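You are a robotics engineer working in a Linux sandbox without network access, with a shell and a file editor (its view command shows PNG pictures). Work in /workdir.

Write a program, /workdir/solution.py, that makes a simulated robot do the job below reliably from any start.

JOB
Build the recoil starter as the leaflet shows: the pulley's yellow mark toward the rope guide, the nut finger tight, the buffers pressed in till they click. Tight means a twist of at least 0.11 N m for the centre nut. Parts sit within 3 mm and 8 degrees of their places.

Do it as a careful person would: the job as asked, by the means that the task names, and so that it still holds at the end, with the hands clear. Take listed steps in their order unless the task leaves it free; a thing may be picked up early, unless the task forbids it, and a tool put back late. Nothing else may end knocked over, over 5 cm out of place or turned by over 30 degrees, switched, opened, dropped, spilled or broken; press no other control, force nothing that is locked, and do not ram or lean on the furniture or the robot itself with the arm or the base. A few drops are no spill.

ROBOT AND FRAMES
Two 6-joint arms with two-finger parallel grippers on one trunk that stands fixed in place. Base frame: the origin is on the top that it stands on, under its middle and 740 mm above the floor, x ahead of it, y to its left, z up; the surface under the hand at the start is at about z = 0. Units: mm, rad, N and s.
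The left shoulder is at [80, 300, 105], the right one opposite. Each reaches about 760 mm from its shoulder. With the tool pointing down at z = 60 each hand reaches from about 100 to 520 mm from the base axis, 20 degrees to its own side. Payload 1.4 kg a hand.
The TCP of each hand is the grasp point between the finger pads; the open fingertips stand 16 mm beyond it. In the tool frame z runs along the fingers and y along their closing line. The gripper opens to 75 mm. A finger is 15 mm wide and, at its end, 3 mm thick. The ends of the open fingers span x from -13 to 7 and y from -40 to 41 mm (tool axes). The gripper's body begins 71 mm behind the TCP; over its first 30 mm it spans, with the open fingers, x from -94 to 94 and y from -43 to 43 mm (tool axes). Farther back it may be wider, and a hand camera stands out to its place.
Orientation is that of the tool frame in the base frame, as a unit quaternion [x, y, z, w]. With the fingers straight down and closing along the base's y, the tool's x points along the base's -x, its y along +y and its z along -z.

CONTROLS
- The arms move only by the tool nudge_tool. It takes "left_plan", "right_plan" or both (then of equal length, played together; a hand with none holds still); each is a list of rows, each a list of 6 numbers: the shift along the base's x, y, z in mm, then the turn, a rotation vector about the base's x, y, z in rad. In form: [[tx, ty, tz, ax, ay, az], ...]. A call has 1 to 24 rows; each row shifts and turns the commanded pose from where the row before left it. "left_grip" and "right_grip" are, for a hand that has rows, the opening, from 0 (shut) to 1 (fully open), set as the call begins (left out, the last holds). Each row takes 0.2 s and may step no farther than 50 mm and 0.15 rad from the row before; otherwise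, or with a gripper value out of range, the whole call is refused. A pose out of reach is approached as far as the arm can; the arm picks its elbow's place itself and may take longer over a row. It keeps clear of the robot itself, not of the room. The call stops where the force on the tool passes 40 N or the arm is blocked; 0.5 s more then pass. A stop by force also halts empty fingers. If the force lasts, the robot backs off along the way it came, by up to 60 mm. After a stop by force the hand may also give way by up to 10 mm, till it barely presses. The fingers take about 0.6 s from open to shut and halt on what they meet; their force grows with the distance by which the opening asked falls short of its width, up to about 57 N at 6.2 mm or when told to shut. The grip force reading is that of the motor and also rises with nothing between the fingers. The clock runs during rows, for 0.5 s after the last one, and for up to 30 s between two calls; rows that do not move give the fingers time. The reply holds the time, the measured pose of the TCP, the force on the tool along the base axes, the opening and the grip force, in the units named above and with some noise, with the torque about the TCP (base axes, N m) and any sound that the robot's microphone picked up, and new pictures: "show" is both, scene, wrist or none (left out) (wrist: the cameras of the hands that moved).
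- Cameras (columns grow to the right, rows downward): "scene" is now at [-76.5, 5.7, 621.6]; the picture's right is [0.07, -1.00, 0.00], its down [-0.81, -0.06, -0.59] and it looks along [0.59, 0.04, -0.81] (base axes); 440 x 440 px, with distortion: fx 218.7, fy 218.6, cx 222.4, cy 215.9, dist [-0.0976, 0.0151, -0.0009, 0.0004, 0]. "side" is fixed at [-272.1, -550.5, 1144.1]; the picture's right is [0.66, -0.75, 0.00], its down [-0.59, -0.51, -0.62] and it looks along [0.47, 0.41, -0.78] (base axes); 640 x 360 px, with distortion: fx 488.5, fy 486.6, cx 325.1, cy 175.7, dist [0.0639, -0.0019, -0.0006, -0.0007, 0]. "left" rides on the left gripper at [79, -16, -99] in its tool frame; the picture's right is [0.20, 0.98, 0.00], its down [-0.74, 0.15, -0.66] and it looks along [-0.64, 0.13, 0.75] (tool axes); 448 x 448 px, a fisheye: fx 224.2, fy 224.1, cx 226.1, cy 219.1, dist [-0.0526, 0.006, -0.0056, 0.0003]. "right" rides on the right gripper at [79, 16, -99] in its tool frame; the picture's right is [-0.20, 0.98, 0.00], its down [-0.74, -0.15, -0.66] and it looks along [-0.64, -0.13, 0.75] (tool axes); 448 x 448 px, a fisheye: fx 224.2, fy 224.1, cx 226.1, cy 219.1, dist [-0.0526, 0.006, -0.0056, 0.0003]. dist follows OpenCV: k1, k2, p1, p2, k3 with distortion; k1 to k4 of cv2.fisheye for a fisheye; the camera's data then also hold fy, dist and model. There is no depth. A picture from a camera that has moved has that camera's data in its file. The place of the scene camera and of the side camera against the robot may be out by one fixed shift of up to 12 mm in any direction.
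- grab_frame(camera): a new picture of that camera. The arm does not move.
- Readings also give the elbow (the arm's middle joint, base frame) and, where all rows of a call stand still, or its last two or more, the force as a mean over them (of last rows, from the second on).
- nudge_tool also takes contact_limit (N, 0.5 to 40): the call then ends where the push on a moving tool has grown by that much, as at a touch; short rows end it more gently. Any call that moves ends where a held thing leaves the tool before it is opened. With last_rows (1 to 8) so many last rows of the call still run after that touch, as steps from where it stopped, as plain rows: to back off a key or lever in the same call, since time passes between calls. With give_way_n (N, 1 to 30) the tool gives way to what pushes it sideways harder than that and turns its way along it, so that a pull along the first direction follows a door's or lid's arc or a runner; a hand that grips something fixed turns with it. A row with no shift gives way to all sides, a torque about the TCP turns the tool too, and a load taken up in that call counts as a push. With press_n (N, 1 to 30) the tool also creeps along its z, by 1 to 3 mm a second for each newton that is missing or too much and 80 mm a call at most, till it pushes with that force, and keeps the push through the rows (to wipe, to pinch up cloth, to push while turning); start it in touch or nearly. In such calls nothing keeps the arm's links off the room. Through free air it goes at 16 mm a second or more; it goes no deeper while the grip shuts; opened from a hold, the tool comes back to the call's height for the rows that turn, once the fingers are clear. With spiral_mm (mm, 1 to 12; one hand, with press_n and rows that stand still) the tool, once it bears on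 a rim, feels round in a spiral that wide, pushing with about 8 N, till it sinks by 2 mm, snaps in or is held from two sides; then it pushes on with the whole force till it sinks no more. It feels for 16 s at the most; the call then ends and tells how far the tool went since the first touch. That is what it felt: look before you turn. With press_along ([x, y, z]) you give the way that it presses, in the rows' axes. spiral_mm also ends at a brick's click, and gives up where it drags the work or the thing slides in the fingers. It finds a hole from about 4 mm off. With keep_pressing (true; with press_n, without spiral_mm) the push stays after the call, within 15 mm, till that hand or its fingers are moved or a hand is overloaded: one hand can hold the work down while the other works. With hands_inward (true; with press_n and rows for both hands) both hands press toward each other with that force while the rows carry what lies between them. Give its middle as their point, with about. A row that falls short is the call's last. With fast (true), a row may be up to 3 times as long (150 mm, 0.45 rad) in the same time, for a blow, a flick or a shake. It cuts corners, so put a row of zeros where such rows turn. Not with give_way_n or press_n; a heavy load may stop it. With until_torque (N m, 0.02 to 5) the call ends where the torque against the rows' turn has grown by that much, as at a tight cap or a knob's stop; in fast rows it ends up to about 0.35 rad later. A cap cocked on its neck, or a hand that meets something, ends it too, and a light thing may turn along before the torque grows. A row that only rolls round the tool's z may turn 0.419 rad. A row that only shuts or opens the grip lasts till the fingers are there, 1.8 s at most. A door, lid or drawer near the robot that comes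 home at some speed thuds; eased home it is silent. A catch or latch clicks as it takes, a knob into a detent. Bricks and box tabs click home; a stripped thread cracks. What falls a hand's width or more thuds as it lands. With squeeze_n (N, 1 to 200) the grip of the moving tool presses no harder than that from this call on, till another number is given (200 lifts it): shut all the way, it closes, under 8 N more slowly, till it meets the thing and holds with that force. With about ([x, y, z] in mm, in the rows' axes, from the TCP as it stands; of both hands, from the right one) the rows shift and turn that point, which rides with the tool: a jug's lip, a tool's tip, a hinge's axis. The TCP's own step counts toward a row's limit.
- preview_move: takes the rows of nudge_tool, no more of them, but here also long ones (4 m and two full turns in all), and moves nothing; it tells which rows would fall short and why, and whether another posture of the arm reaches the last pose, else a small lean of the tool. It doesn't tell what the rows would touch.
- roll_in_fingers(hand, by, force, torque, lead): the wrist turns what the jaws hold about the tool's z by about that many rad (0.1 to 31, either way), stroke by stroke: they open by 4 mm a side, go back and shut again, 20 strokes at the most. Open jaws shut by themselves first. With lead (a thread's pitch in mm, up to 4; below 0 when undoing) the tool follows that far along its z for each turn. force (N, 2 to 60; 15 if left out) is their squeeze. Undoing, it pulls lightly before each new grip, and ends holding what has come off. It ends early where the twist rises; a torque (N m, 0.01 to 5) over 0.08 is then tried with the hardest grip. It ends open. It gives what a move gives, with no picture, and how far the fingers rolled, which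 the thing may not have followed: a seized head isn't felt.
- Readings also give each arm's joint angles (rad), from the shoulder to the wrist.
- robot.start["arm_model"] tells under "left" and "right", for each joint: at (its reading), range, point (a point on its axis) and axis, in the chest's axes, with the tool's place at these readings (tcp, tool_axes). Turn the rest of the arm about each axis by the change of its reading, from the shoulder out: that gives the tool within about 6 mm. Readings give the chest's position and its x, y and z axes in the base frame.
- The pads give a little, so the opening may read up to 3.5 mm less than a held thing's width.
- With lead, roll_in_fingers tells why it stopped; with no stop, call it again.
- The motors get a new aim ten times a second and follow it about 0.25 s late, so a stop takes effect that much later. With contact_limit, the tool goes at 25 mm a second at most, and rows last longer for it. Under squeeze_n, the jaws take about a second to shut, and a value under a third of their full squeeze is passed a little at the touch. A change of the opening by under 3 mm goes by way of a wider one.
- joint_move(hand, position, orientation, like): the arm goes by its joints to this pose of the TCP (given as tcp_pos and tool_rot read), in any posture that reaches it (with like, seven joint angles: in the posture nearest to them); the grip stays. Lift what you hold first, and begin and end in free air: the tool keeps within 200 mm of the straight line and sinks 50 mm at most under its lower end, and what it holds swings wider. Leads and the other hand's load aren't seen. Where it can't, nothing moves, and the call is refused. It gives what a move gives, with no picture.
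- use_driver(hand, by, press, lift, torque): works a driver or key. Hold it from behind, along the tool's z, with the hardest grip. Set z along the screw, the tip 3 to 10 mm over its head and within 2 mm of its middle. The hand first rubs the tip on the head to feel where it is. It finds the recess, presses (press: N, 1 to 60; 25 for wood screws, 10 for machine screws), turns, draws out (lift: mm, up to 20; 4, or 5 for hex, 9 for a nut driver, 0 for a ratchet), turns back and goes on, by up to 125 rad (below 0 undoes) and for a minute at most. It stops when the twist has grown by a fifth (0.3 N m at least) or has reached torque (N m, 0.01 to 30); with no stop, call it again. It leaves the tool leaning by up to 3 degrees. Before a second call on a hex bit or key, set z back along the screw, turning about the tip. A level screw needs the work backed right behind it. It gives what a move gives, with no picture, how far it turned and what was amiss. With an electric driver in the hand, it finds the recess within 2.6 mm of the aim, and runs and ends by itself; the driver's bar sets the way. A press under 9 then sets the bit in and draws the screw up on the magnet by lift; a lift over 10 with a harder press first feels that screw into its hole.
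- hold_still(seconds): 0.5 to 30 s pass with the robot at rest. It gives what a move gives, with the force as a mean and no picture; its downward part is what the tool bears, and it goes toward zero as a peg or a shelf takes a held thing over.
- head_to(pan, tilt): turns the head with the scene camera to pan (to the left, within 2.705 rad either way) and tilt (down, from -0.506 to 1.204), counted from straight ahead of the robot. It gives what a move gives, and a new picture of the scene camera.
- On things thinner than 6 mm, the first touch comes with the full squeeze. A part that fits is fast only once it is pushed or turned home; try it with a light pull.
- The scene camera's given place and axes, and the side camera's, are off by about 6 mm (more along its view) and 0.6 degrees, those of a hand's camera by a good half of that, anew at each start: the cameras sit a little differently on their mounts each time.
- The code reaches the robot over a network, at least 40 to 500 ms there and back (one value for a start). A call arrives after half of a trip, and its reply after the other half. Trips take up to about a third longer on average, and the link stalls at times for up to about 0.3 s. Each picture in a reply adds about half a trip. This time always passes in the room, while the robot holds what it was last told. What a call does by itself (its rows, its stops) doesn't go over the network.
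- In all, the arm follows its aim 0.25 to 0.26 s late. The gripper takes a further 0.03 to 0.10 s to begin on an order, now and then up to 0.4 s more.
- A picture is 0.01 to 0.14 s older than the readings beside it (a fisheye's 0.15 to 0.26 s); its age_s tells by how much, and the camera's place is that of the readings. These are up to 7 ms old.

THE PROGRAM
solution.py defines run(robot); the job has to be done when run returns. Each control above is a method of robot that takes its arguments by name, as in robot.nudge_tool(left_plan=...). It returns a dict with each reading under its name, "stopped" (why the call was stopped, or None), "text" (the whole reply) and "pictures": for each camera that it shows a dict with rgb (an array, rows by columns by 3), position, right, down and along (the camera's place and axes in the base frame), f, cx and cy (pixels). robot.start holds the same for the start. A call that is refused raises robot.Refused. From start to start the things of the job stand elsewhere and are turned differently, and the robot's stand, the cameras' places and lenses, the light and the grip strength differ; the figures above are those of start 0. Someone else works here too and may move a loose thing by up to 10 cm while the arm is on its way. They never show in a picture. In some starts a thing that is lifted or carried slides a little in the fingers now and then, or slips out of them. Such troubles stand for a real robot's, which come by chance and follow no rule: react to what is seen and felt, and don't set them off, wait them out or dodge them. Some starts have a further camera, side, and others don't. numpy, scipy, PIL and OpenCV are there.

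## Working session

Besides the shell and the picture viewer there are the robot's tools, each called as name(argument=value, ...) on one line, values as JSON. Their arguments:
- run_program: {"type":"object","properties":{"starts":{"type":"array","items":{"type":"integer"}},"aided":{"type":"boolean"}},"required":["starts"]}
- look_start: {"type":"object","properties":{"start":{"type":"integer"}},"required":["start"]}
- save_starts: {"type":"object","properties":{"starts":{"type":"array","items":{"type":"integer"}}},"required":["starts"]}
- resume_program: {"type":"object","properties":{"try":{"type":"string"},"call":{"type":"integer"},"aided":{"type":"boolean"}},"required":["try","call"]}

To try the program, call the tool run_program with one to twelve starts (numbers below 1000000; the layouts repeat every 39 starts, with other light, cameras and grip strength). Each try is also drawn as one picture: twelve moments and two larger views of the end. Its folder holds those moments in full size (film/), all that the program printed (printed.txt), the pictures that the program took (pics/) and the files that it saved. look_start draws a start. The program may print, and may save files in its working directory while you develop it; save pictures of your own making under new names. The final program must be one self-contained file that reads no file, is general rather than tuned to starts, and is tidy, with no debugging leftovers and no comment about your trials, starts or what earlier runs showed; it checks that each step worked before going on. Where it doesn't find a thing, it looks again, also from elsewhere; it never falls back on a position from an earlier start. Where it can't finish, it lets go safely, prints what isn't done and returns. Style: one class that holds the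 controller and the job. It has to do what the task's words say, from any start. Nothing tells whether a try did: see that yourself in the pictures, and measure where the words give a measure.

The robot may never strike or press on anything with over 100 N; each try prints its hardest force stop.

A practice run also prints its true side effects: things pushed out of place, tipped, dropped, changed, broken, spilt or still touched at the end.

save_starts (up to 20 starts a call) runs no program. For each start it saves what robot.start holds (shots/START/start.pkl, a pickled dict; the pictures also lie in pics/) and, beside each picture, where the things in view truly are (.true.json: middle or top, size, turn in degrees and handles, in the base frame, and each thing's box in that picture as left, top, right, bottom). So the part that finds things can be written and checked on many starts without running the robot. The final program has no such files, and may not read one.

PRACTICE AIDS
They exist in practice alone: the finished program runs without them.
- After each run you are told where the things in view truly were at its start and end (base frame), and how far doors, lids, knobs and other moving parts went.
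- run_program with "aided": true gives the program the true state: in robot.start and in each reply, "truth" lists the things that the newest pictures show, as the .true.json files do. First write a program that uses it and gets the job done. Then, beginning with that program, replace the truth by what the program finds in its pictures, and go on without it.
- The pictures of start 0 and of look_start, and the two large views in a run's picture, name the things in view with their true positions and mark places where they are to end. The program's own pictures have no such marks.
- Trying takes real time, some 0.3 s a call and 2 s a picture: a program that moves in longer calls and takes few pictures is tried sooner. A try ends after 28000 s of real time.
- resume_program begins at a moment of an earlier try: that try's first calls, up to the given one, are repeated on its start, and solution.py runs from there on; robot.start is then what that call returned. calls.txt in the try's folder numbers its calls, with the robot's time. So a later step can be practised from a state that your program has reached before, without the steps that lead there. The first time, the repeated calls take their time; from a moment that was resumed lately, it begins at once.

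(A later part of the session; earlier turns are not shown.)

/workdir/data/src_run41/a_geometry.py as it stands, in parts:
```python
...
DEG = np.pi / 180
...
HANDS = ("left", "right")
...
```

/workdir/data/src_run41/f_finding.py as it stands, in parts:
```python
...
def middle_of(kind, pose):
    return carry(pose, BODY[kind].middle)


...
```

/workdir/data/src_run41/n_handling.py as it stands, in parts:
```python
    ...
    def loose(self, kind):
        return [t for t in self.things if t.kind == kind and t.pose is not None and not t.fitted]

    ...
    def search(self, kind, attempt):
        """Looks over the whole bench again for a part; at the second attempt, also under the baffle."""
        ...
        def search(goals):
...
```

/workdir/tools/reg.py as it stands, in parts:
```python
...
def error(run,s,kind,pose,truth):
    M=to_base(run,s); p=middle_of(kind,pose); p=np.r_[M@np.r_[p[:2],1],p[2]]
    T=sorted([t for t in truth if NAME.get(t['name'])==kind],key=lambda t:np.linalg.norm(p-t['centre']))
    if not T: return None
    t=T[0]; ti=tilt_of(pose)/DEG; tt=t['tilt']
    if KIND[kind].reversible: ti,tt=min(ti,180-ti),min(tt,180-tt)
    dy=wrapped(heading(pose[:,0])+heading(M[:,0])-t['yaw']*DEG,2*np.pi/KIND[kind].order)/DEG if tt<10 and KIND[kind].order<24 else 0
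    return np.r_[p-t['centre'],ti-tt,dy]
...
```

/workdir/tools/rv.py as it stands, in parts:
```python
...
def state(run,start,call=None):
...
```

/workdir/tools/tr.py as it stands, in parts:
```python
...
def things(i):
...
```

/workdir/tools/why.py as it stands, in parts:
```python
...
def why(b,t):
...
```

```bash
cd /workdir && cat src/a_geometry.py; cat tools/rv.py; cat tools/debug_head.py
```

```text
"""Builds the recoil starter as its leaflet shows.

Lengths are in mm. A pose is a 4 x 4 matrix. The "read" frame is what the motors report; the
"world" is the frame that the cameras establish, with the bench top at z = 0.
"""
import contextlib
import functools
import itertools
from types import SimpleNamespace

import cv2
import numpy as np
from scipy import ndimage
from scipy.spatial.transform import Rotation

cv2.setNumThreads(1)

# ---------------------------------------------------------------- poses

DEG = np.pi / 180
X, Y, Z = np.eye(3)


def unit(v):
    return v / (np.linalg.norm(v, axis=-1, keepdims=True) + 1e-12)


def shift(x=0.0, y=0.0, z=0.0):
    pose = np.eye(4)
    pose[:3, 3] = x, y, z
    return pose


def turn(rotvec):
    pose = np.eye(4)
    pose[:3, :3] = cv2.Rodrigues(np.asarray(rotvec, float))[0]
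    return pose


def inverse(pose):
    out = np.eye(4)
    out[:3, :3] = pose[:3, :3].T
    out[:3, 3] = -pose[:3, 3] @ pose[:3, :3]
    return out


def carry(pose, points):
    return np.asarray(points, float) @ pose[:3, :3].T + pose[:3, 3]


def stepped(pose, step):
    """The pose shifted by step[:3] and turned about its own origin by step[3:]."""
    out = turn(step[3:]) @ pose
    out[:3, 3] = pose[:3, 3] + step[:3]
    return out


def step_between(a, b):
    m = b[:3, :3] @ a[:3, :3].T
    v = np.array([m[2, 1] - m[1, 2], m[0, 2] - m[2, 0], m[1, 0] - m[0, 1]]) / 2
    cosine = (np.trace(m) - 1) / 2
    if cosine < -0.9:
        v = Rotation.from_matrix(m).as_rotvec()
    else:
        v = unit(v) * np.arctan2(np.linalg.norm(v), cosine)
    return np.r_[b[:3, 3] - a[:3, 3], v]


def heading(v):
    return np.arctan2(v[1], v[0])


def wrapped(angle, period=2 * np.pi):
    return (angle + period / 2) % period - period / 2


def tilt_of(pose):
    return np.arccos(np.clip(pose[2, 2], -1, 1))


def levelled(pose, z):
    return shift(*pose[:2, 3], z) @ turn(heading(pose[:, 0]) * Z)


def robust_solution(misfit, x):
    """Makes a nearly linear misfit small, giving little weight to its outliers."""
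    for _ in range(3):
        first = misfit(x)
        slopes = np.array([(misfit(x + 1e-4 * d) - first) / 1e-4 for d in np.eye(len(x))]).T
        step, weight = np.zeros(len(x)), np.ones(len(first))
        for _ in range(8):
            step = np.linalg.lstsq(slopes * weight[:, None], -first * weight, rcond=None)[0]
            weight = (1 + ((first + slopes @ step) / 3) ** 2) ** -0.4
        x = x + step
        if abs(step).max() < 0.3:
            break
    return x


# ---------------------------------------------------------------- the arms

HANDS = ("left", "right")
SIDE = {"left": 1, "right": -1}
OTHER = {"left": "right", "right": "left"}
DOWN = np.diag([-1.0, 1, -1, 1])
UPPER_ARM, FOREARM, ELBOW_BEND, WRIST = 264.03, 252.25, 0.2401, 74.0
WRIST_TO_TCP = np.array([44.0, 0, 166.3])
JOINT_RANGE = np.array([[-2.58, 2.58], [-1.536, 2.059], [0.45, 3.054], [-1.536, 1.536],
                        [0.035, 3.107], [-2.059, 2.059]])
MOUNT = {"left": shift(79, -16.4, -99.3) @ turn([-0.59983, -0.48817, 1.30321]),
         "right": shift(79, 16.4, -99.3) @ turn([-0.51469, -0.63268, 1.68905])}
PITCH_LIMIT = JOINT_RANGE[3, 1] - 0.03
FULL_GAP = 75.0
TIP = 16.0


def arm_base(hand):
    return np.array([60.0, 300.0 * SIDE[hand], 105.0])


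def forward(hand, q):
    s, fore = SIDE[hand], q[1] + q[2] - ELBOW_BEND
    wrist = shift(20 + UPPER_ARM * np.sin(q[1]) + FOREARM * np.sin(fore), 0,
                  UPPER_ARM * np.cos(q[1]) + FOREARM * np.cos(fore))
    return (shift(*arm_base(hand)) @ turn(-s * q[0] * Z) @ wrist
            @ turn((q[1] + q[2] + q[3] - np.pi) * Y) @ shift(z=-WRIST)
            @ turn(s * (q[4] - np.pi / 2) * X) @ turn(s * q[5] * Z) @ DOWN @ shift(*WRIST_TO_TCP))


def backward(hand, pose):
    """Joint angles for tool poses (of any array shape); out of reach, the elbow is straight."""
    s, m = SIDE[hand], pose[..., :3, :3]
    x, y, z = np.moveaxis(pose[..., :3, 3] - m @ WRIST_TO_TCP - arm_base(hand), -1, 0)
    yaw = np.arctan2(y, x)
    cos, sin = np.cos(yaw)[..., None], np.sin(yaw)[..., None]
    ahead, aside = cos * m[..., 0, :] + sin * m[..., 1, :], cos * m[..., 1, :] - sin * m[..., 0, :]
    pitch = np.arctan2(-ahead[..., 2], -m[..., 2, 2])
    out, up = np.hypot(x, y) - 20 + WRIST * np.sin(pitch), z + WRIST * np.cos(pitch)
    bend = np.arccos(np.clip((out ** 2 + up ** 2 - UPPER_ARM ** 2 - FOREARM ** 2) / (2 * UPPER_ARM * FOREARM), -1, 1))
    lift = np.arctan2(out, up) - np.arctan2(FOREARM * np.sin(bend), UPPER_ARM + FOREARM * np.cos(bend))
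    return np.stack([-s * yaw, lift, bend + ELBOW_BEND, pitch + np.pi - lift - bend - ELBOW_BEND,
                     np.pi / 2 + s * np.arcsin(np.clip(aside[..., 2], -1, 1)),
                     s * np.arctan2(-aside[..., 0], aside[..., 1])], -1)


def leeway(q):
    """The least distance of joint angles from a limit."""
    return np.minimum(q - JOINT_RANGE[:, 0], JOINT_RANGE[:, 1] - q).min(-1)


# An arm's error: 6 joint offsets, 4 sags, the base's shift and tilt, the tool's shift and tilt.
ERROR_UNIT = np.repeat([DEG, 1, DEG, 1, DEG], [10, 3, 2, 3, 3])
USUAL_ERROR = ERROR_UNIT * [0, 0.2, 0.2, -0.4, 0, 0, 0.47, 0.14, 0.73, 0.5, -2, 0, 0, 0, -0.65, -1, 0, 1.3, 0, -0.1, 0]
ERROR_SIZE = ERROR_UNIT * [0.4, 0.3, 0.4, 4, 3.5, 3.5, 0.15, 0.15, 0.2, 0.2, 11, 4, 2.5, 0.25, 0.3, 0.3, 0.3, 0.4, 0.2, 0.2, 0.3]


def joint_error(q, error):
    _, lift, elbow, wrist, lean, _ = np.moveaxis(q, -1, 0)
    pitch = lift + elbow + wrist - np.pi
    hang = -np.sin(pitch) * np.sin(lean)
    fore = np.sin(lift + elbow - ELBOW_BEND) + 0.4 * hang
    load = [0 * lift, np.sin(lift) + 0.7 * fore - 1, fore - 1, hang, np.cos(lean) * np.cos(pitch), 0 * lift]
    return error[:6] + np.stack(load, -1) * np.r_[0, error[6:10], 0]


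def end_errors(hand, error):
    base = shift(*arm_base(hand))
    return (shift(*error[10:13]) @ base @ turn([*error[13:15], 0]) @ inverse(base),
            shift(*error[15:18]) @ turn(error[18:21]))


def true_tool(hand, q, error):
    """Where the tool really is when the motors read these angles."""
    base, tool = end_errors(hand, error)
    return base @ forward(hand, q + joint_error(q, error)) @ tool


def true_joints(hand, pose, error):
    """The angles that the motors read when the tool really is at these poses."""
    base, tool = end_errors(hand, error)
    q = real = backward(hand, inverse(base) @ pose @ inverse(tool))
    for _ in range(3):
        q = real - joint_error(q, error)
    return q


def posture(hand, bearing, reach, height, pitch=0.0, lean=0.0, roll=0.0):
    """A tool pose from where its wrist stands round the arm's base, the TCP's height and the wrist's angles."""
    pose = turn(bearing * Z) @ turn(-pitch * Y) @ turn(lean * X) @ turn(roll * Z) @ DOWN
    pose[:3, 3] = arm_base(hand) + reach * np.array([np.cos(bearing), np.sin(bearing), 0]) + pose[:3, :3] @ WRIST_TO_TCP
    pose[2, 3] = height
    return pose


def posture_of(hand, pose):
    s, q = SIDE[hand], backward(hand, pose)
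    reach = np.linalg.norm((carry(pose, -WRIST_TO_TCP) - arm_base(hand))[:2])
    return np.array([-s * q[0], reach, pose[2, 3], np.pi - q[1:4].sum(), s * (q[4] - np.pi / 2), s * q[5]])


from dev import *
from PIL import Image
def rdir(run,start): return '/workdir/runs/%03d_start%d'%(run,start)
def views(run,start,lo=0,hi=10**9):
    d=rdir(run,start); out=[]; f=open(d+'/views.pkl','rb')
    files=sorted([p for p in glob.glob(d+'/pics/*.png') if '_left' in p or '_right' in p],key=lambda p:int(os.path.basename(p).split('_')[0]))
    while True:
        try: out.append(SimpleNamespace(**pickle.load(f)))
        except EOFError: break
    files=files[len(files)-len(out):]; out=[v for v in out if lo<=v.call<=hi]
    for v in out:
        v.rgb=np.array(Image.open(files[v.n]).convert('RGB')); del v.png
        v.blockers=[(FINGER[s],v.tool@shift(y=s*v.gap/2)) for s in(-1,1)]
    return out
def state(run,start,call=None):
    fs=sorted(glob.glob(rdir(run,start)+'/ck_*'),key=lambda p:int(p.split('ck_')[1].split('_')[0]))
    if call is not None: fs=[p for p in fs if int(p.split('ck_')[1].split('_')[0])<=call] or fs[:1]
    from fake import Fake
    b=StarterBuilder(Fake(start%39)); vars(b).update(pickle.load(open(fs[-1],'rb'))['state'])
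    for h in HANDS: b.robot.r[h+'_tcp_pos']=b.command[h][:3,3]+b.bias[h]; b.robot.r[h+'_tool_rot']=Rotation.from_matrix(b.command[h][:3,:3]).as_quat()
    for t in b.things: vars(t).setdefault("merit",0)
    b.hands=b.hands or list(HANDS); b.handled=b.handled or set(KIND); b.robot.r["text"]=""; b.reply=b.robot.r; return b
import sys, pickle, time, traceback, glob, os
np.set_printoptions(precision=2, suppress=True, linewidth=200)
UNITS = np.array([1, 1, 1, DEG, DEG, DEG])
CALLS = [0, 0, 0.0]
_LOG = [None]
NAME={'spring cassette':'cassette','spring cover disc':'disc','rope pulley':'pulley','pawl':'pawl','friction bush':'bush','pawl retainer':'retainer','centre nut':'nut','rope guide':'guide','air baffle':'baffle','corner buffer':'buffer','shim board':'shim board','starter parts board':'parts board'}
def DEBUG(*a):
    if _LOG[0] is None:
        print(*a)
    else:
        print('[c%d p%d t%.0f]' % tuple(CALLS), *[('%.2f' % x if isinstance(x, float) else x) for x in a], file=_LOG[0], flush=True)
class Spy:
    def __init__(s, robot):
        s.r = robot; s.start = robot.start; s.Refused = robot.Refused; s.last_truth = robot.start.get('truth'); _LOG[0] = open('log.txt', 'w'); s.raw = open('raw.txt', 'w')
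    def __getattr__(s, name):
        def f(**k):
            o = getattr(s.r, name)(**k); CALLS[0] += 1; CALLS[1] += len(o.get('pictures') or {}); CALLS[2] = o.get('time_s', CALLS[2])
            s.last_truth = o.get('truth')
            print('#', CALLS[0], name, {a: (np.round(np.sum(b, 0), 2).tolist(), len(b)) if 'plan' in a else b for a, b in k.items()}, file=s.raw); print(o.get('text'), file=s.raw, flush=True)
            return o
        return f
def pack(v):
    d = {k: x for k, x in vars(v).items() if k not in ('blockers', 'rgb')}; d['png'] = cv2.imencode('.png', v.rgb)[1]; return d
def unpack(d):
    v = SimpleNamespace(**d); v.rgb = cv2.imdecode(v.png, 1); del v.png
    v.blockers = [(FINGER[side], v.tool @ shift(y=side * v.gap / 2)) for side in (-1, 1)]; return v
def CK(b, tag=''):
    state = {k: x for k, x in vars(b).items() if k not in ('robot', 'reply', 'snapshot', 'views', 'prepare')}
    pickle.dump(dict(state=state, calls=list(CALLS)), open('ck_%d_%.1f.pkl' % (CALLS[0], CALLS[2]), 'wb'))
    return 'CK %s cpu %.0f' % (tag, time.process_time())
def begin(robot):
    """A spied builder; on a resumed run, with the state of the newest checkpoint of that moment."""
    R = Spy(robot); t = robot.start['time_s']; b = StarterBuilder(R)
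    if t > 0:
        import base64, zlib; f = min(SAVED, key=lambda k: abs(k - t)); S = pickle.loads(zlib.decompress(base64.b64decode(SAVED[f])))
        vars(b).update(S['state']); CALLS[:] = S['calls']; DEBUG('resumed', f)
    snap = b.snapshot
    def snapshot(h, *a):
        v = snap(h, *a); v.truth = R.last_truth; v.call = CALLS[0]
        with open('views.pkl', 'ab') as o:
            d = pack(v); d['png'] = cv2.imencode('.webp', v.rgb, [cv2.IMWRITE_WEBP_QUALITY, 101])[1] if 0 else None
            d.update(n=len(R.shots), housing=b.housing); pickle.dump(d, o)
        R.shots.append(v); return v
    R.shots = []; b.snapshot = snapshot
    return R, b, t > 0
def TRUE(b, kind):
    return [(t['centre'], t['yaw'], t['tilt']) for t in (getattr(b.robot, 'last_truth', None) or []) if NAME.get(t['name']) == kind]
def SURVEY(b, V):
    pickle.dump(dict(views=[pack(v) for v in V], state={k: x for k, x in vars(b).items() if k not in ('robot', 'reply', 'snapshot', 'prepare')}), open('survey.pkl', 'wb'))
    return 'survey saved'
```

```bash
cd /workdir && W=220 ./lg 41 6 325 | grep -v '] pulley\|CK\|] housing\|cand' | head -30; ls runs/041_start6 | head -20; cat tools/tr.py; cat tools/feas.py; cat feas
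```

```text
[c328] located pawl 0.61 [395.6 1.75 5.06] tilt 88.80 [([168,-132,4],116,90),([397,4,4],-55,90)]
[c328] misfit pawl [110.54 89.83 -52.94 82.67 -41.18 -47.95]
[c331] plan pawl 10.60 [('r',0,'b',0,[0,0,75],20),('r',43,'l',0,[0,0,5],20),('r',43,'l',18,[-19,-42,-105],36.5),('r',1,'s',18,[-10,44,-76],36.5)]
[c335] hover 0.60 95 [-0.63 1.33 -0.01 -0.07 0. 1.9 ]
[c340] gripped 8.00 36.60 [ 0.2 -0.1 -0.03 -0.23 0.14 0. ]
[c346] in hand 0.47 79 [-0.62 0.08 -0.15 -0.31 0.56 0.38] gap 8.00
[c349] lower -2.00 [ 0.25 -0.07 -0.63 0.18 -0.18 0.16] [-0.9,-1.4,-0.7] None
[c361] located pawl 0.68 [225.35 -31.2 22.64] tilt 89.64 [([168,-132,4],116,90),([228,-29,22],-115,90)]
[c361] misfit pawl [-65.08 56.83 -35.53 61.06 -85.75 -93.19]
[c364] plan pawl 7.00 [('r',0,'b',18,[-20,-42,-106],36.5),('r',1,'s',18,[-11,44,-74],36.5)]
[c368] hover 0.67 75 [-0.47 -1.27 0.93 -0.02 0.03 0.33]
[c372] gripped 23.90 31.10 [ 0.39 -0.23 0.79 -0.15 -0.17 -0.18]
[c378] in hand 0.62 71 [ 0.21 -0.23 -0.49 -0.06 8.12 -1.04] gap 23.90
[c385] lower 4.91 [ 2.36 0.95 7.96 0.36 -0.38 -0.05] [-0.5,-0.8,1.8] None
[c386] lower 1.96 [ 2.08 1.75 7.85 0.89 -0.45 -0.1 ] [1.2,-0.2,2.6] None
[c387] lower -1.15 [ 1.64 3.26 7.43 1.64 -0.51 -0.34] [-1.4,-1.2,3.7] None
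[c387] insert pawl 0.00 0.00 7.43
[c392] lower 4.60 [-0.28 0.45 7.62 0.87 -0.03 -0.04] [0.4,0.5,2.2] None
[c393] lower 1.62 [-0.22 1.14 7.3 1.36 -0.16 -0.18] [0.2,-1.1,4.2] None
[c394] lower -1.70 [-1.32 0.97 0.27 1.37 0.28 -0.2 ] [0.3,-0.9,2.6] None
[c395] lower -2.00 [-1.12 0.87 0.17 1.37 0.28 -0.2 ] [0.1,0.4,0.5] None
[c396] lower -8.83 [-0.69 1.95 -0.34 1.9 0.16 -0.1 ] [-1.2,0.5,2.4] None
[c396] insert pawl 1.30 0.00 -0.34
[c408] located pawl 0.67 [ 293.36 -127.48 57.82] tilt 0.59 [([168,-132,4],116,90),([297,-126,58],-88,0)]
[c408] misfit pawl [-0.57 1.18 -0.03 0.43 -0.41 -2.38]
[c421] no travel right [ 68.7 -145.6 66.66] there is no clear way
[c422] no travel right [ 77.82 -166. 62.02] the arm would meet the robot
[c422] no travel right [ 69.2 -148.55 96.51] there is no clear way
[c427] located pawl 0.69 [ 67.44 -139.37 4.04] tilt 89.21 [([72,-139,4],120,90),([297,-126,58],-88,0)]
[c427] misfit pawl [-221.29 -40.13 -54.15 43.84 90.82 82.59]
calls.txt
ck_134_246.8.pkl
ck_189_378.9.pkl
ck_202_406.8.pkl
ck_256_505.5.pkl
ck_265_520.5.pkl
ck_311_604.7.pkl
ck_320_619.3.pkl
ck_352_685.8.pkl
ck_399_769.4.pkl
ck_408_785.6.pkl
ck_457_889.2.pkl
ck_499_980.3.pkl
ck_511_1013.6.pkl
ck_522_1036.6.pkl
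ck_533_1059.5.pkl
film
film.png
log.txt
pics
import json, pickle, numpy as np
def things(i):
    T={}
    for c in ['scene','left','right','side']:
        try:
            for t in json.load(open(f'/workdir/shots/{i}/pics/000_{c}.true.json'))['things']:
                T[(t['name'],tuple(t.get('centre',())))]=t
        except FileNotFoundError: pass
    return [T[k] for k in sorted(T)]
"""./py tools/feas.py [starts]: plans the whole job on true layouts, with a fake robot"""
from rv import *
from tr import things
from fake import Fake
import dev
def layout(i):
    R=Fake(i); R.r['text']=''; b=StarterBuilder(R); b.reply=R.r
    for h in HANDS: b.park(h,0); b.park(h)
    p=red_patches(make_view(R.start['pictures']['scene']))[0]
    T=things(i); b.housing=shift(*p[:2])@turn((-90 if i!=16 else -90)*DEG*Z)
    for f in glob.glob(f'/workdir/runs/03[4-9]_start{i}/survey.pkl')+glob.glob(f'/workdir/runs/0[4-9]?_start{i}/survey.pkl'): b.housing=pickle.load(open(f,'rb'))['state']['housing']
    b.leaflet=b.leaflet[1:4]; b.hands=list(HANDS)
    for t in T:
        k=NAME.get(t['name'])
        if not k: continue
        x=next((x for x in b.things if x.kind==k and x.pose is None),None)
        if x is None: continue
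        ti,y=t['tilt'],t['yaw']*DEG
        if ti<45: pose=turn(y*Z)
        elif ti>135: pose=turn(y*Z)@UPSIDE_DOWN
        elif k=='pawl': pose=PAWL_ON_BACK; pose=turn((y+np.pi-heading(pose[:,1]))*Z)@pose
        elif k=='nut': pose=KIND[k].rests[1]; pose=turn((y-heading(pose[:,1]))*Z)@pose
        else: pose=turn(y*Z)@ON_SIDE
        pose=pose.copy(); pose[:3,3]=0; pose[:3,3]=np.array(t['centre'])-middle_of(k,pose); x.pose=pose; x.score=.8
    return b
def play(i,kinds=None):
    b=layout(i); out=[]
    for k in SEATS:
        for t in b.loose(k):
            n=0; t0=time.time(); hs=''; worst=0; at=middle_of(k,t.pose)[:2].round().astype(int).tolist()
            try:
                while not kinds or k in kinds:
                    seats=b.seats(t); n+=1
                    if n>8: raise Trouble('loop')
                    try: way=b.plan(t,seats,float(os.environ.get("SL",0)))
                    except NoWay:
                        b.push(t); hs+='P'+b.working[0]; m=shift(*middle_of(k,t.pose)); t.pose=m@turn(np.random.normal(0,.5)*Z)@inverse(m)@t.pose; continue
                    hs+=way.hand[0]
                    b.travel(way.hand,shift(z=HOVER)@t.pose@way.grasp,way.gaps[0])
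                    b.held=SimpleNamespace(part=t,hand=way.hand,pose=inverse(way.grasp),gap=0,width=way.width); b.reply[way.hand+'_finger_gap']=way.width
                    b.travel(way.hand,shift(z=KIND[k].entry+16 if way.role=='seat' else HOVER)@way.target@way.grasp)
                    b.held=None; t.pose=way.rest
                    if way.role=='seat': break
                if n>1+(k=='pawl'): out.append(f'{k}:{hs}')
            except Trouble as e:
                b.held=None; out.append(f'**{k}{at}:{hs}:{e}**')
            t.pose=None; t.pose=b.seats(t)[0]; t.fitted=True
    return out+[b.robot.previews]
if __name__=='__main__':
    dev._LOG[0]=open('v/log.txt','w'); K=os.environ.get('K')
    for i in map(int,sys.argv[1:]) if sys.argv[1:] else range(39):
        t=time.time(); DEBUG('START',i); o=play(i,K and K.split(',')); print(i,'%.0fs'%(time.time()-t),*o,flush=True)
#!/bin/bash
cd /workdir; ./py -c "import dev"; (./py tools/feas.py $(seq 0 2 38) > /tmp/f0 2>&1 & ./py tools/feas.py $(seq 1 2 38) > /tmp/f1 2>&1; wait); sort -n /tmp/f0 /tmp/f1 | sed 's/there is no way to take the [a-z]*/NOWAY/g'
```

```bash
cd /workdir && cat > /tmp/a.py <<'E'
from rv import *
from tr import things
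for s in (6,34):
    print(s)
    for t in things(s):
        print('  ',t)
    break
E
./py /tmp/a.py | cut -c1-170 | head -40
```

```text
6
   {'name': 'air baffle', 'centre': [370.0, -291.0, 8.0], 'size': [132.0, 132.0, 15.0], 'yaw': -85.0, 'tilt': 0, 'foot_top_z': [0.0, 15.0], 'box': [393, 111, 442, 161]}
   {'name': 'centre nut', 'centre': [409.0, -184.0, 6.0], 'size': [14.0, 16.0, 12.0], 'yaw': -156.0, 'tilt': 0, 'foot_top_z': [0.0, 12.0], 'box': [375, 115, 381, 123]}
   {'name': 'corner buffer', 'centre': [170.0, -186.0, 11.0], 'size': [19.0, 19.0, 21.0], 'yaw': 175.0, 'tilt': 0, 'foot_top_z': [0.0, 21.0], 'box': [374, 204, 382, 214]}
   {'name': 'corner buffer', 'centre': [179.0, -478.0, 11.0], 'size': [19.0, 19.0, 21.0], 'yaw': -174.0, 'tilt': 0, 'foot_top_z': [0.0, 21.0], 'box': [502, 208, 513, 217]
   {'name': 'corner buffer', 'centre': [179.0, -70.0, 11.0], 'size': [19.0, 19.0, 21.0], 'yaw': 137.0, 'tilt': 180, 'foot_top_z': [0.0, 21.0], 'box': [323, 200, 332, 209]
   {'name': 'corner buffer', 'centre': [221.0, -203.0, 18.0], 'size': [19.0, 19.0, 21.0], 'yaw': 127.0, 'tilt': 1, 'foot_top_z': [8.0, 29.0], 'box': [382, 183, 390, 192]}
   {'name': 'friction bush', 'centre': [312.0, -282.0, 8.0], 'size': [20.0, 20.0, 9.0], 'yaw': -58.0, 'tilt': 0, 'foot_top_z': [3.0, 12.0], 'box': [414, 152, 423, 161]}
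   {'name': 'pawl', 'centre': [168.0, -132.0, 4.0], 'size': [12.0, 24.0, 17.0], 'yaw': 116.0, 'tilt': 90, 'foot_top_z': [-3.0, 12.0], 'box': [347, 205, 359, 214]}
   {'name': 'pawl', 'centre': [397.0, 4.0, 4.0], 'size': [12.0, 24.0, 17.0], 'yaw': -55.0, 'tilt': 90, 'foot_top_z': [-3.0, 12.0], 'box': [299, 116, 309, 125]}
   {'name': 'pawl retainer', 'centre': [349.0, 47.0, 6.0], 'size': [48.0, 48.0, 11.0], 'yaw': 98.0, 'tilt': 0, 'foot_top_z': [0.0, 11.0], 'box': [274, 128, 294, 145]}
   {'name': 'rope guide', 'centre': [351.0, 182.0, 9.0], 'size': [20.0, 15.0, 18.0], 'yaw': -137.0, 'tilt': 0, 'foot_top_z': [0.0, 18.0], 'box': [223, 126, 234, 138]}
   {'name': 'rope pulley', 'centre': [413.0, -79.0, 13.0], 'size': [84.0, 84.0, 26.0], 'yaw': 4.0, 'tilt': 0, 'foot_top_z': [0.0, 26.0], 'box': [319, 100, 353, 128]}
   {'name': 'spring cassette', 'centre': [397.0, 282.0, 6.0], 'size': [59.0, 52.0, 11.0], 'yaw': 149.0, 'tilt': 0, 'foot_top_z': [0.0, 11.0], 'box': [181, 103, 203, 124]}
   {'name': 'spring cover disc', 'centre': [112.0, 13.0, 19.0], 'size': [52.0, 52.0, 2.0], 'yaw': -110.0, 'tilt': 0, 'foot_top_z': [18.0, 20.0], 'box': [278, 218, 301, 24
   {'name': 'starter leaflet', 'centre': [588.0, -92.0, 133.0], 'size': [420.0, 193.0, 265.0], 'yaw': -89.0, 'tilt': 0, 'foot_top_z': [0.0, 265.0], 'box': [254, -11, 442,
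   {'name': 'starter parts board', 'centre': [225.0, -335.0, 12.0], 'size': [180.0, 112.0, 24.0], 'yaw': -90.0, 'tilt': 0, 'foot_top_z': [0.0, 24.0], 'box': [403, 166, 48
```

```bash
cd /workdir && cat tools/fake.py; cat > /tmp/a.py <<'E'
from why import *
for s,c in ((6,522),(34,340)):
    b=state(41,s,c+5)
    print(s,b.housing[:3,3],b.hands,[b.error[h][10:13] for h in HANDS], [(b.error[h][:6]/DEG).round(1) for h in HANDS],b.clutter)
    for t in b.things:
        if t.pose is not None and not t.fitted: print('   ',t.kind,middle_of(t.kind,t.pose).round(),round(t.score,2))
    for t in b.loose('pawl'): why(b,t)
E
./py /tmp/a.py | cut -c1-250
```

```text
from dev import *
class Fake:
    class Refused(Exception): pass
    def __init__(s,i): s.start=pickle.load(open(f'/workdir/shots/{i}/start.pkl','rb')); s.r=dict(s.start); s.n=0
    def nudge_tool(s,**k):
        for h in HANDS:
            T=shift(*s.r[h+'_tcp_pos']); T[:3,:3]=Rotation.from_quat(s.r[h+'_tool_rot']).as_matrix()
            for r in k.get(h+'_plan',[]): T=stepped(T,np.array(r)); s.n+=1; assert leeway(backward(h,T))>0
            s.r[h+'_tcp_pos']=T[:3,3].tolist(); s.r[h+'_tool_rot']=Rotation.from_matrix(T[:3,:3]).as_quat().tolist()
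        s.r['stopped']=None; return s.r
    def preview_move(s,**k):
        s.previews=getattr(s,'previews',0)+1
        for h in HANDS:
            T=shift(*s.r[h+'_tcp_pos']); T[:3,:3]=Rotation.from_quat(s.r[h+'_tool_rot']).as_matrix(); bad=[]
            for r in k.get(h+'_plan',[]):
                T=stepped(T,np.array(r)); bad.append(clearances(ORACLE,hand_balls(25),T).min()<0 or (posture_of(h,T)[1]<125 and T[2,3]<100))
            if any(bad): return {'text':'would meet'+' no clear posture'*bool(bad[-1])}
        return {'text':''}
ORACLE=room_of([([drum(float(os.environ.get('OR',60)),0,170)],shift(*arm_base(h)[:2])) for h in HANDS])
6 [ 286.83 -111.43    0.  ] ['right', 'left'] [array([-11.12,  -5.06,   1.92]), array([-1.33, -0.22, -1.51])] [array([ 0.5,  0.1,  0.4, -2.6,  1.6, -4. ]), array([ 0.2, -0.2, -0. ,  0.8,  1.7,  2.8])] [([(0.0, 0.0, 33.0, np.float64(29.961505889892578
       [   0.55,    0.84,    0.  ,   -1.74],
       [   0.  ,    0.  ,    1.  ,    0.  ],
       [   0.  ,    0.  ,    0.  ,    1.  ]])), ([(0.0, 0.0, 33.0, np.float64(17.727922439575195), np.float64(19.84924602508545), 33.0, 0.0, 10000.0)], array([[   0.71,   -0.7 ,    0.  , -129.46],
       [   0.7 ,    0.71,    0.  , -227.14],
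       [   0.  ,    0.  ,    1.  ,    0.  ],
       [   0.  ,    0.  ,    0.  ,    1.  ]])), ([(0.0, 0.0, 33.0, np.float64(15.606611251831055), np.float64(15.606621742248535), 33.0, 0.0, 10000.0)], array([[  0.71,  -0.7 ,   0.  , 608.3 ],
       [  0.7 ,   0.71,   0.  , 405.43],
       [  0.  ,   0.  ,   1.  ,   0.  ],
       [  0.  ,   0.  ,   0.  ,   1.  ]]))]
    pawl [  95. -144.    4.] 0.67
    bush [ 307. -285.    7.] 0.4
    retainer [348.  46.   5.] 0.65
    nut [ 405. -185.    6.] 0.59
    guide [349. 179.   9.] 0.62
    baffle [ 365. -294.    7.] 0.75
    buffer [ 217. -204.   17.] 0.74
    buffer [ 166. -186.   10.] 0.71
    buffer [ 172. -479.   10.] 0.46
    buffer [176. -70.  11.] 0.34
    shim board [108.  10.  10.] 0.53
    parts board [ 220. -337.    9.] 0.49
pawl [  95. -144.    4.] y [ 0.57 -0.58 -0.58] z [-0.67 -0.74  0.08] low 0.0
   left 28:0.2/-13.0@housing2
   right 25:0.3/-17.6@bench0
34 [ 274.14 -109.24    0.  ] ['right', 'left'] [array([-4.6 ,  1.59, -2.52]), array([-0.84, -0.6 , -1.97])] [array([-0.4,  0.3,  0.2,  2.6, -0.8,  3.3]), array([0.2, 0.1, 0.5, 3.2, 0.2, 0.2])] [([(0.0, 0.0, 33.0, np.float64(30.455848693847656), np.fl
       [  0.71,   0.71,   0.  , 495.4 ],
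       [  0.  ,   0.  ,   1.  ,   0.  ],
       [  0.  ,   0.  ,   0.  ,   1.  ]])), ([(0.0, 0.0, 33.0, np.float64(21.970563888549805), np.float64(19.849242210388184), 33.0, 0.0, 10000.0)], array([[   0.71,   -0.71,    0.  , -129.46],
       [   0.71,    0.71,    0.  ,   23.96],
       [   0.  ,    0.  ,    1.  ,    0.  ],
       [   0.  ,    0.  ,    0.  ,    1.  ]])), ([(0.0, 0.0, 33.0, np.float64(17.72793960571289), np.float64(17.727932929992676), 33.0, 0.0, 10000.0)], array([[  0.71,  -0.71,   0.  , 405.72],
       [  0.71,   0.71,   0.  , 460.86],
       [  0.  ,   0.  ,   1.  ,   0.  ],
       [  0.  ,   0.  ,   0.  ,   1.  ]])), ([(0.0, 0.0, 33.0, np.float64(15.606602668762207), np.float64(15.606605529785156), 33.0, 0.0, 10000.0)], array([[   0.71,   -0.71,    0.  ,   40.36],
       [   0.71,    0.71,    0.  , -394.41],
       [   0.  ,    0.  ,    1.  ,    0.  ],
       [   0.  ,    0.  ,    0.  ,    1.  ]])), ([(0.0, 0.0, 33.0, np.float64(13.48528003692627), np.float64(13.485284805297852), 33.0, 0.0, 10000.0)], array([[   0.71,   -0.71,    0.  , -163.94],
       [   0.71,    0.71,    0.  ,   -1.56],
       [   0.  ,    0.  ,    1.  ,    0.  ],
       [   0.  ,    0.  ,    0.  ,    1.  ]]))]
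    pawl [ 81. -64.   4.] 0.64
    pawl [392. -48.   4.] 0.54
    bush [ 269. -438.    4.] 0.32
    retainer [392. -11.   5.] 0.66
    nut [186. -98.   4.] 0.81
    guide [ 417. -117.    8.] 0.55
    baffle [ 388. -320.    7.] 0.7
    buffer [ 386. -189.   10.] 0.75
    buffer [ 171. -224.   10.] 0.68
    buffer [ 112. -299.    8.] 0.64
    buffer [189.   9.  10.] 0.5
    shim board [107.   5.   9.] 0.61
    parts board [ 209. -334.    9.] 0.79
pawl [ 81. -64.   4.] y [0.19 0.97 0.15] z [-0.98  0.2   0.  ] low 0.0
   left 29:0.3/-20.7@housing2
   right 2:0.1/-0.9@pole1 29:0.1/-20.7@housing2 24:0.2/-21.9@housing2
pawl [392. -48.   4.] y [-0.97  0.17  0.15] z [-0.17 -0.99 -0.  ] low -0.6
   left 5:0.1/2.4@bench0 24:0.1/0.5@bench0 29:0.2/-5.0@retainer1
   right 5:0.0/2.4@bench0 1:0.1/2.2@bench0 4:0.5/2.2@bench0 18:0.2/-14.6@buffer1 17:0.2/-24.2@buffer1 16:0.2/-26.6@buffer1
```

```bash
cd /workdir && cat > tools/gs.py <<'E'
"""grasp statistics: ./py tools/gs.py kind RUN..."""
import sys,glob,re,collections
kind=sys.argv[1]; S=collections.defaultdict(list)
for r in sys.argv[2:]:
    for f in sorted(glob.glob('/workdir/runs/%03d_start*/log.txt'%int(r))):
        cur=None
        for l in open(f):
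            m=re.search(r"plan (\w+) [\d.]+ \[\('(\w)', \d+, '(\w)', (\d+), (\[.*?\]).*?\), \('\w', \d+, '(\w)'",l)
            if m: cur=m.groups() if m.group(1)==kind else None
            m=re.search(r'\[c(\d+).*gripped ([\d.]+)',l)
            if m and cur: S[int(cur[3])].append('%s/%s@%s:%s'%(r,re.search(r'start(\d+)',f).group(1),m.group(1),m.group(2)[:4])); cur=None
for k in sorted(S):
    print(k,len(S[k]),*(S[k] if len(S[k])<7 else sorted(S[k],key=lambda s:float(s.split(':')[1]))[:4]))
E
./py tools/gs.py pawl 38 39 40 41; cat src/f_finding.py
```

```text
0 9 40/16@315:7.70 41/14@424:7.80 41/26@344:7.80 40/21@401:7.90
1 3 40/12@382:8.00 40/31@397:8.20 41/12@639:0.00
2 2 40/1@750:8.10 40/13@412:7.90
3 11 41/5@400:7.50 40/24@353:7.70 40/0@429:7.90 40/12@549:7.90
4 10 41/14@523:7.90 40/0@318:8.20 41/3@524:8.30 41/9@338:8.30
5 11 41/3@443:7.80 40/3@656:7.90 41/5@342:7.90 41/15@426:8.00
8 3 40/7@523:23.8 41/14@621:24.0 41/5@693:24.0
9 1 40/0@393:24.0
13 6 40/12@637:23.7 40/13@545:24.1 40/31@598:23.8 41/12@907:24.1 41/17@489:23.8 41/8@585:24.0
14 3 40/0@527:24.0 40/21@487:23.7 41/26@617:23.7
16 5 40/1@787:24.2 40/13@364:23.8 40/3@689:23.9 41/3@558:23.9 41/9@457:24.0
17 18 41/9@374:23.4 41/26@382:23.6 40/31@433:23.7 40/1@632:23.8
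18 4 40/24@397:23.7 41/3@478:23.9 41/5@377:8.70 41/6@372:23.9
19 9 41/17@451:23.7 41/5@610:23.7 40/21@433:23.8 41/15@468:23.8
20 1 40/31@563:24.1
21 5 40/0@466:23.9 40/12@593:23.9 40/27@444:23.0 41/11@455:24.2 41/12@814:23.8
23 1 40/1@438:15.1
24 1 41/6@453:0.10
26 1 41/5@509:4.60
27 1 41/5@539:4.80
28 1 40/1@485:0.00
29 1 41/6@495:0.10
43 1 40/3@526:17.1
44 1 40/12@519:7.90
60 1 40/1@562:0.00
84 1 40/1@707:4.40
# ---------------------------------------------------------------- finding things on the bench

CELL = 2.0
GOOD_FIT, POOR_FIT = 0.3, 0.22


def middle_of(kind, pose):
    return carry(pose, BODY[kind].middle)


def top_of(kind, pose):
    return np.r_[middle_of(kind, pose)[:2], carry(pose, BODY[kind].corners)[:, 2].max()]


def resting(kind, rest, yaw, spot):
    """The pose of a thing that lies in that way and heading, with its middle over the spot."""
    pose = turn(yaw * Z) @ rest
    pose[:3, 3] = spot - np.r_[middle_of(kind, pose)[:2], carry(pose, BODY[kind].corners)[:, 2].min()]
    return pose


def headings(kind, rest, step):
    """Headings, about a step apart, in which a thing that lies in that way looks different."""
    period = 2 * np.pi / (KIND[kind].order if abs(rest[2, 2]) > 0.9 else 1 + KIND[kind].reversible)
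    return np.linspace(0, period, int(np.ceil(period / step - 0.01)), endpoint=False)


def ground(points, things):
    """The height of the bench, or of the flat things on it, under each point."""
    flat_points = points.reshape(-1, 3)
    heights = np.zeros(len(flat_points))
    for blocks, pose in things:
        near = np.flatnonzero(np.linalg.norm(flat_points[:, :2] - pose[:2, 3], axis=1) < 120)
        for block in blocks:
            top = carry(pose, (block[2] + block[5] - 0.1) * Z)
            level = top[2] - (flat_points[near, :2] - top[:2]) @ pose[:2, 2] / pose[2, 2]
            on = distances(room_of([([block], pose)]), np.c_[flat_points[near, :2], level])[0] < 0
            heights[near[on]] = np.maximum(heights[near[on]], level[on] + 0.1)
    return heights.reshape(points.shape[:-1])


def settled(kind, pose, floors):
    """The pose without the small lean and the gap under it that are errors of sight."""
    ups = np.vstack([(rest @ symmetries(kind))[:, 2, :3] for rest in KIND[kind].rests]) @ pose[:3, :3].T
    lean = np.cross(ups[ups[:, 2].argmax()], Z)
    if np.linalg.norm(lean) * BODY[kind].radius < 2.4:
        middle = shift(*middle_of(kind, pose))
        pose = middle @ turn(lean) @ inverse(middle) @ pose
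    corners = carry(pose, BODY[kind].corners)
    gap = corners[:, 2].min() - ground(corners, floors).max()
    return shift(z=-gap * (abs(gap) < 3)) @ pose


def mosaic(views, points, others):
    """The colours of a grid of points, each from the views that show it best."""
    coarse = points[::3, ::3]
    total, weights = np.zeros(points.shape, np.float32), np.full(points.shape[:2], 1e-20, np.float32)
    for view in views:
        ray = view.pose[:3, 3] - coarse
        weight = 250 * ray[..., 2] ** 2 / np.linalg.norm(ray, axis=-1) ** 3
        near = weight > 0.13
        near[near] = visible(view, coarse[near], others)
        weight = ndimage.binary_erosion(near, border_value=1) * weight ** 7
        weight = np.kron(weight, np.ones((3, 3)))[:points.shape[0], :points.shape[1]]
        for window in ndimage.find_objects(np.uint8(weight > 0)):
            total[window] += colours_at(view, points[window])[0] * weight[window][..., None]
            weights[window] += weight[window]
    return np.where(weights[..., None] > 1e-12, total / weights[..., None], WOOD).astype(np.float32)


@functools.lru_cache(maxsize=None)
def stencil(kind, yaw):
    """A filter that answers to the thing's footprint and against the band round it."""
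    body = BODY[kind]
    band = 3 if body.radius < 20 else 5
    half = CELL * (int(body.radius / CELL) + band + 2)
    points = carry(turn(-yaw * Z), grid((-half, -half), (half + 1, half + 1), CELL)) + body.middle * [1, 1, 0]
    inner = np.any([inside(body, points + z * Z) for z in (0.7, 5)], axis=0)
    if body.radius < 20:
        inner = ndimage.binary_fill_holes(inner)
    outer = ndimage.binary_dilation(inner, iterations=band + 2) & ~ndimage.binary_dilation(inner, iterations=2)
    return np.float32(inner / inner.sum() - outer / outer.sum())


def likely_places(kind, rgb, free):
    """Cells of a mosaic where the colours suggest the thing, each with a heading and how strongly they do."""
    colour = BODY[kind].colour
    likes = [likeness(rgb, "grey" if colour == "black" or kind == "disc" else colour)]
    if kind == "shim board":
        likes = [np.maximum(likes[0], likeness(rgb, "steel"))]
    if kind == "nut":
        likes.append(likeness(rgb, "white"))
    yaws = headings(kind, np.eye(4), 15 * DEG) if kind in FLAT_THINGS else [0.0]
    answers = np.max([[cv2.filter2D(like, -1, stencil(kind, yaw)) for yaw in yaws] for like in likes], axis=0)
    best = answers.max(0) * free
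    peaks = np.argwhere((best == ndimage.maximum_filter(best, int(0.4 * BODY[kind].radius) + 2)) & (best > 0.12))
    peaks = sorted(map(tuple, peaks), key=lambda cell: -best[cell])[:40]
    return [(cell, yaws[answers[(..., *cell)].argmax()], best[cell]) for cell in peaks]


def best_views(views, kind, point, others, count=3):
    """The nearest views that show the surroundings of the point from above."""
    radius = 0.5 * BODY[kind].radius
    around = point + radius * np.array([X, -X, Y, -Y, 0.3 * Z])
    ranked, others = [], [(body, pose) for body, pose in others if body is not SHAFT]
    for view in views:
        ray = view.pose[:3, 3] - point
        distance = np.linalg.norm(ray)
        if distance < 330 + 4 * radius + 0.4 * ray[2] and ray[2] > 0.42 * distance:
            share = visible(view, around, others).mean()
            if share > 0.7:
                ranked.append((distance ** 1.5 / np.sqrt(ray[2]) / share, view))
    return [view for _, view in sorted(ranked, key=lambda pair: pair[0])[:count]]


def match(kind, spot, yaw, views, others, floors, thoroughly):
    """The pose that fits the views best, among all the ways in which the thing can lie (or lean) at the spot."""
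    body = BODY[kind]
    level, loose = spread(8, 8, 2, 0.6, 0.6, 20), spread(3, 3, 3, 9, 9, 9)
    scale = views[0].focal[0] / np.linalg.norm(views[0].pose[:3, 3] - spot)
    reach = np.array([3, 2.2, 1.6, 1.2]) * max(1.2, scale * (1.2 + body.radius / 30))

    def likeliest(starts, prior, count):
        return sorted((fit(body, pose, views[:2], prior, reach, others) for pose in starts), key=lambda f: -f.merit)[:count]

    def refined(pose, prior, trust):
        found = fit(body, pose, views, prior, (3, 2, 2, 1.5) if prior is level else (4, 3, 3, 2, 2, 1.5, 1.5), others)
        corners = carry(found.pose, body.corners)
        trust *= ramp(max((corners[:, 2] - ground(corners, floors)).min(), -corners[:, 2].min()), 10, 3)
        toppled = kind == "guide" and tilt_of(found.pose) > 30 * DEG
        found.score, found.merit = trust * found.score, trust * found.merit * (1 - 0.2 * toppled)
        return found

    rough = likeliest([resting(kind, rest, angle, spot) for rest in KIND[kind].rests
                       for angle in ([yaw] if body.radius > 70 else headings(kind, rest, KIND[kind].step))], level, 4)
    fits = [refined(f.pose, level, 1.0) for f in rough] + [refined(f.pose, loose, 0.9) for f in rough[:3] if len(views) > 1]
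    if thoroughly and body.radius < 20 and len(views) > 1 and scale > 1 and 0.15 < max(f.score for f in fits) < 0.55:
        chance = np.random.default_rng(0)
        leaning = [resting(kind, turn(angles), 0, spot + chance.normal(0, (3, 3, 1)))
                   for angles in Rotation.random(200, chance).as_rotvec()]
        fits += [refined(f.pose, loose, 0.82) for f in likeliest(leaning, spread(5, 5, 3, 14, 14, 14), 10)]
    return max(fits, key=lambda f: f.merit)


def refit(kind, pose, views, others, thoroughly):
    """The best fit of a thing near the pose in which it is expected."""
    fits = [fit(BODY[kind], pose, views, spread(3, 3, 1.5, 1, 1, 5), others=others)]
    for angle in (0, -15, 15, -30, 30)[:thoroughly * (5 if KIND[kind].order == 1 else 1)]:
        fits.append(fit(BODY[kind], pose @ turn(angle * DEG * Z), views, spread(3, 3, 3, 4, 4, 12), (9, 6, 4, 3, 2, 1.5), others))
    fits[0].merit *= 1.06
    return max(fits, key=lambda f: f.merit)


def with_tab(pose, views, others):
    """The cassette's pose, turned to where the pictures show its dark tab, if they clearly do."""
    tab, yaws = np.array(list(itertools.product((28.5, 30.2, 32), np.linspace(-3.2, 3.2, 5), (4, 7, 10)))), np.arange(360) * DEG
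    points = np.array([carry(pose @ turn(yaw * Z), tab) for yaw in yaws])
    dark, count = np.zeros((2, len(yaws)))
    for view in views:
        seen = visible(view, points.reshape(-1, 3), [(CASSETTE_DRUM, pose), *others]).reshape(points.shape[:2])
        dark, count = dark + (seen * likeness(colours_at(view, points)[0], "black")).sum(1), count + seen.sum(1)
    share = ndimage.gaussian_filter1d(dark / (count + 6), 1.5, mode="wrap")
    return pose @ turn(yaws[share.argmax()] * Z) if share.max() > np.percentile(share, 75) + 0.3 else pose


def fit_in_hand(kind, pose, view, others):
    """The fit, in the tool's frame, of a part that may have slid or swung between the fingers."""
    body = BODY[kind]
    best = fit(body, pose, [view], spread(0.7, 0.3, 0.5, 1, 1.5, 1.5), (5, 4, 3, 2, 1.5), others)
    across = unit(np.cross(middle_of(kind, pose) - view.pose[:3, 3], Y))
    slid = max((fit(body, shift(*slide * across + 12 * Z) @ turn(swing * DEG * Y) @ shift(z=-12) @ pose, [view],
                    spread(2, 0.3, 2, 1, 8, 2), (6, 5, 4, 3, 2, 1.5), others, pose)
                for slide in (-8, -4, 0, 4, 8) for swing in (-14, 0, 14)), key=lambda f: f.score)
    return slid if slid.score > max(1.15 * best.score + 0.03, 0.36) else best


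def overlap(a, b):
    """Whether two finds are the same thing on the bench."""
    small, large = sorted(BODY[find.kind].radius for find in (a, b))
    apart = np.linalg.norm((middle_of(a.kind, a.pose) - middle_of(b.kind, b.pose))[:2])
    if a.kind in FLAT_THINGS or b.kind in FLAT_THINGS:
        return a.kind in FLAT_THINGS and b.kind in FLAT_THINGS and apart < 0.8 * large
    return apart < 0.75 * large
```

```bash
cd /workdir && for s in 3 5 8 9 11 12 14 15 17 26; do echo -n "$s: "; grep -h 'pressed' runs/041_start$s/log.txt | sed 's/.*pressed//' | tr '\n' ';'; grep -h 'stroke' runs/041_start$s/log.txt | tail -1 | awk '{print " | last stroke", $5,$6,$7,$9,$10}'; done; for s in 3 5 8 9 11 12 14 15 17 26; do echo -n "$s: "; grep -ho 'heard: [a-z ]*' runs/041_start$s/raw.txt | sort | uniq -c | tr '\n' ' '; grep -hio 'stopped[^.]*' runs/041_start$s/raw.txt | cut -c1-60| sed 's/[0-9.]\+//g' | sort | uniq -c | tr '\n' ' ' ; echo; done
```

```text
3:  -1.14 1; -1.67 1; -0.70 1; -4.06 0; -3.86 0; -1.50 1; | last stroke None -4.00 -0.89 13.20 0.19
5:  0.32 1; -1.45 1; -1.03 1; -2.03 1; | last stroke None -4.00 -0.47 13.20 0.25
8:  -1.84 1; -1.94 1; -1.96 1; -3.51 1; | last stroke None -4.00 -0.05 13.30 0.25
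9:  -1.26 1; -3.37 1; -1.10 1; -1.89 0; | last stroke None -4.00 -0.82 13.00 0.19
11:  -2.17 1; -2.97 1; -2.14 1; -0.32 1; | last stroke None -4.00 -1.01 12.70 0.23
12:  -1.28 1; -0.43 1; -1.33 1; -1.65 1; | last stroke None -4.00 -1.37 13.00 0.19
14:  -0.31 1; 2.83 1; -1.15 1; -0.41 0; -0.82 0; -1.38 0; -3.26 0; -3.08 0; -1.88 1; | last stroke None -4.00 -0.04 13.30 0.20
15:  -0.43 1; -1.88 1; -1.74 1; -3.81 0; -3.40 1; | last stroke None -4.00 -1.20 12.90 0.21
17:  -1.27 1; -1.68 1; -1.00 1; -0.67 1; | last stroke None -4.00 -0.11 13.10 0.21
26:  -1.11 1; -0.05 1; -1.01 1; -1.07 1; | last stroke None -4.00 -0.14 13.10 0.20
3:       4 heard: snap 
5:       4 heard: snap       1 stopped in row  (right hand): the torque grew by the amount 
8:       4 heard: snap       1 stopped in row  (left hand): the torque grew by the amount  
9:       3 heard: snap       1 stopped in row  (right hand): the torque grew by the amoun 
11:       4 heard: snap       1 stopped in row  (left hand): the torque grew by the amount 
12:       4 heard: snap       1 stopped in row  (left hand): the torque grew by the amount 
14:       4 heard: snap       1 stopped in row  (right hand): the torque grew by the amoun 
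15:       4 heard: snap       1 stopped in row  (left hand): the held thing left the tool;        1 stopped in row  (left hand): the torque grew by the amount 
17:       4 heard: snap       1 heard: thud       1 stopped in row  (left hand): the held thing left the tool;       1 stopped in row  (right hand): the torque grew by the amount 
26:       4 heard: snap 
```

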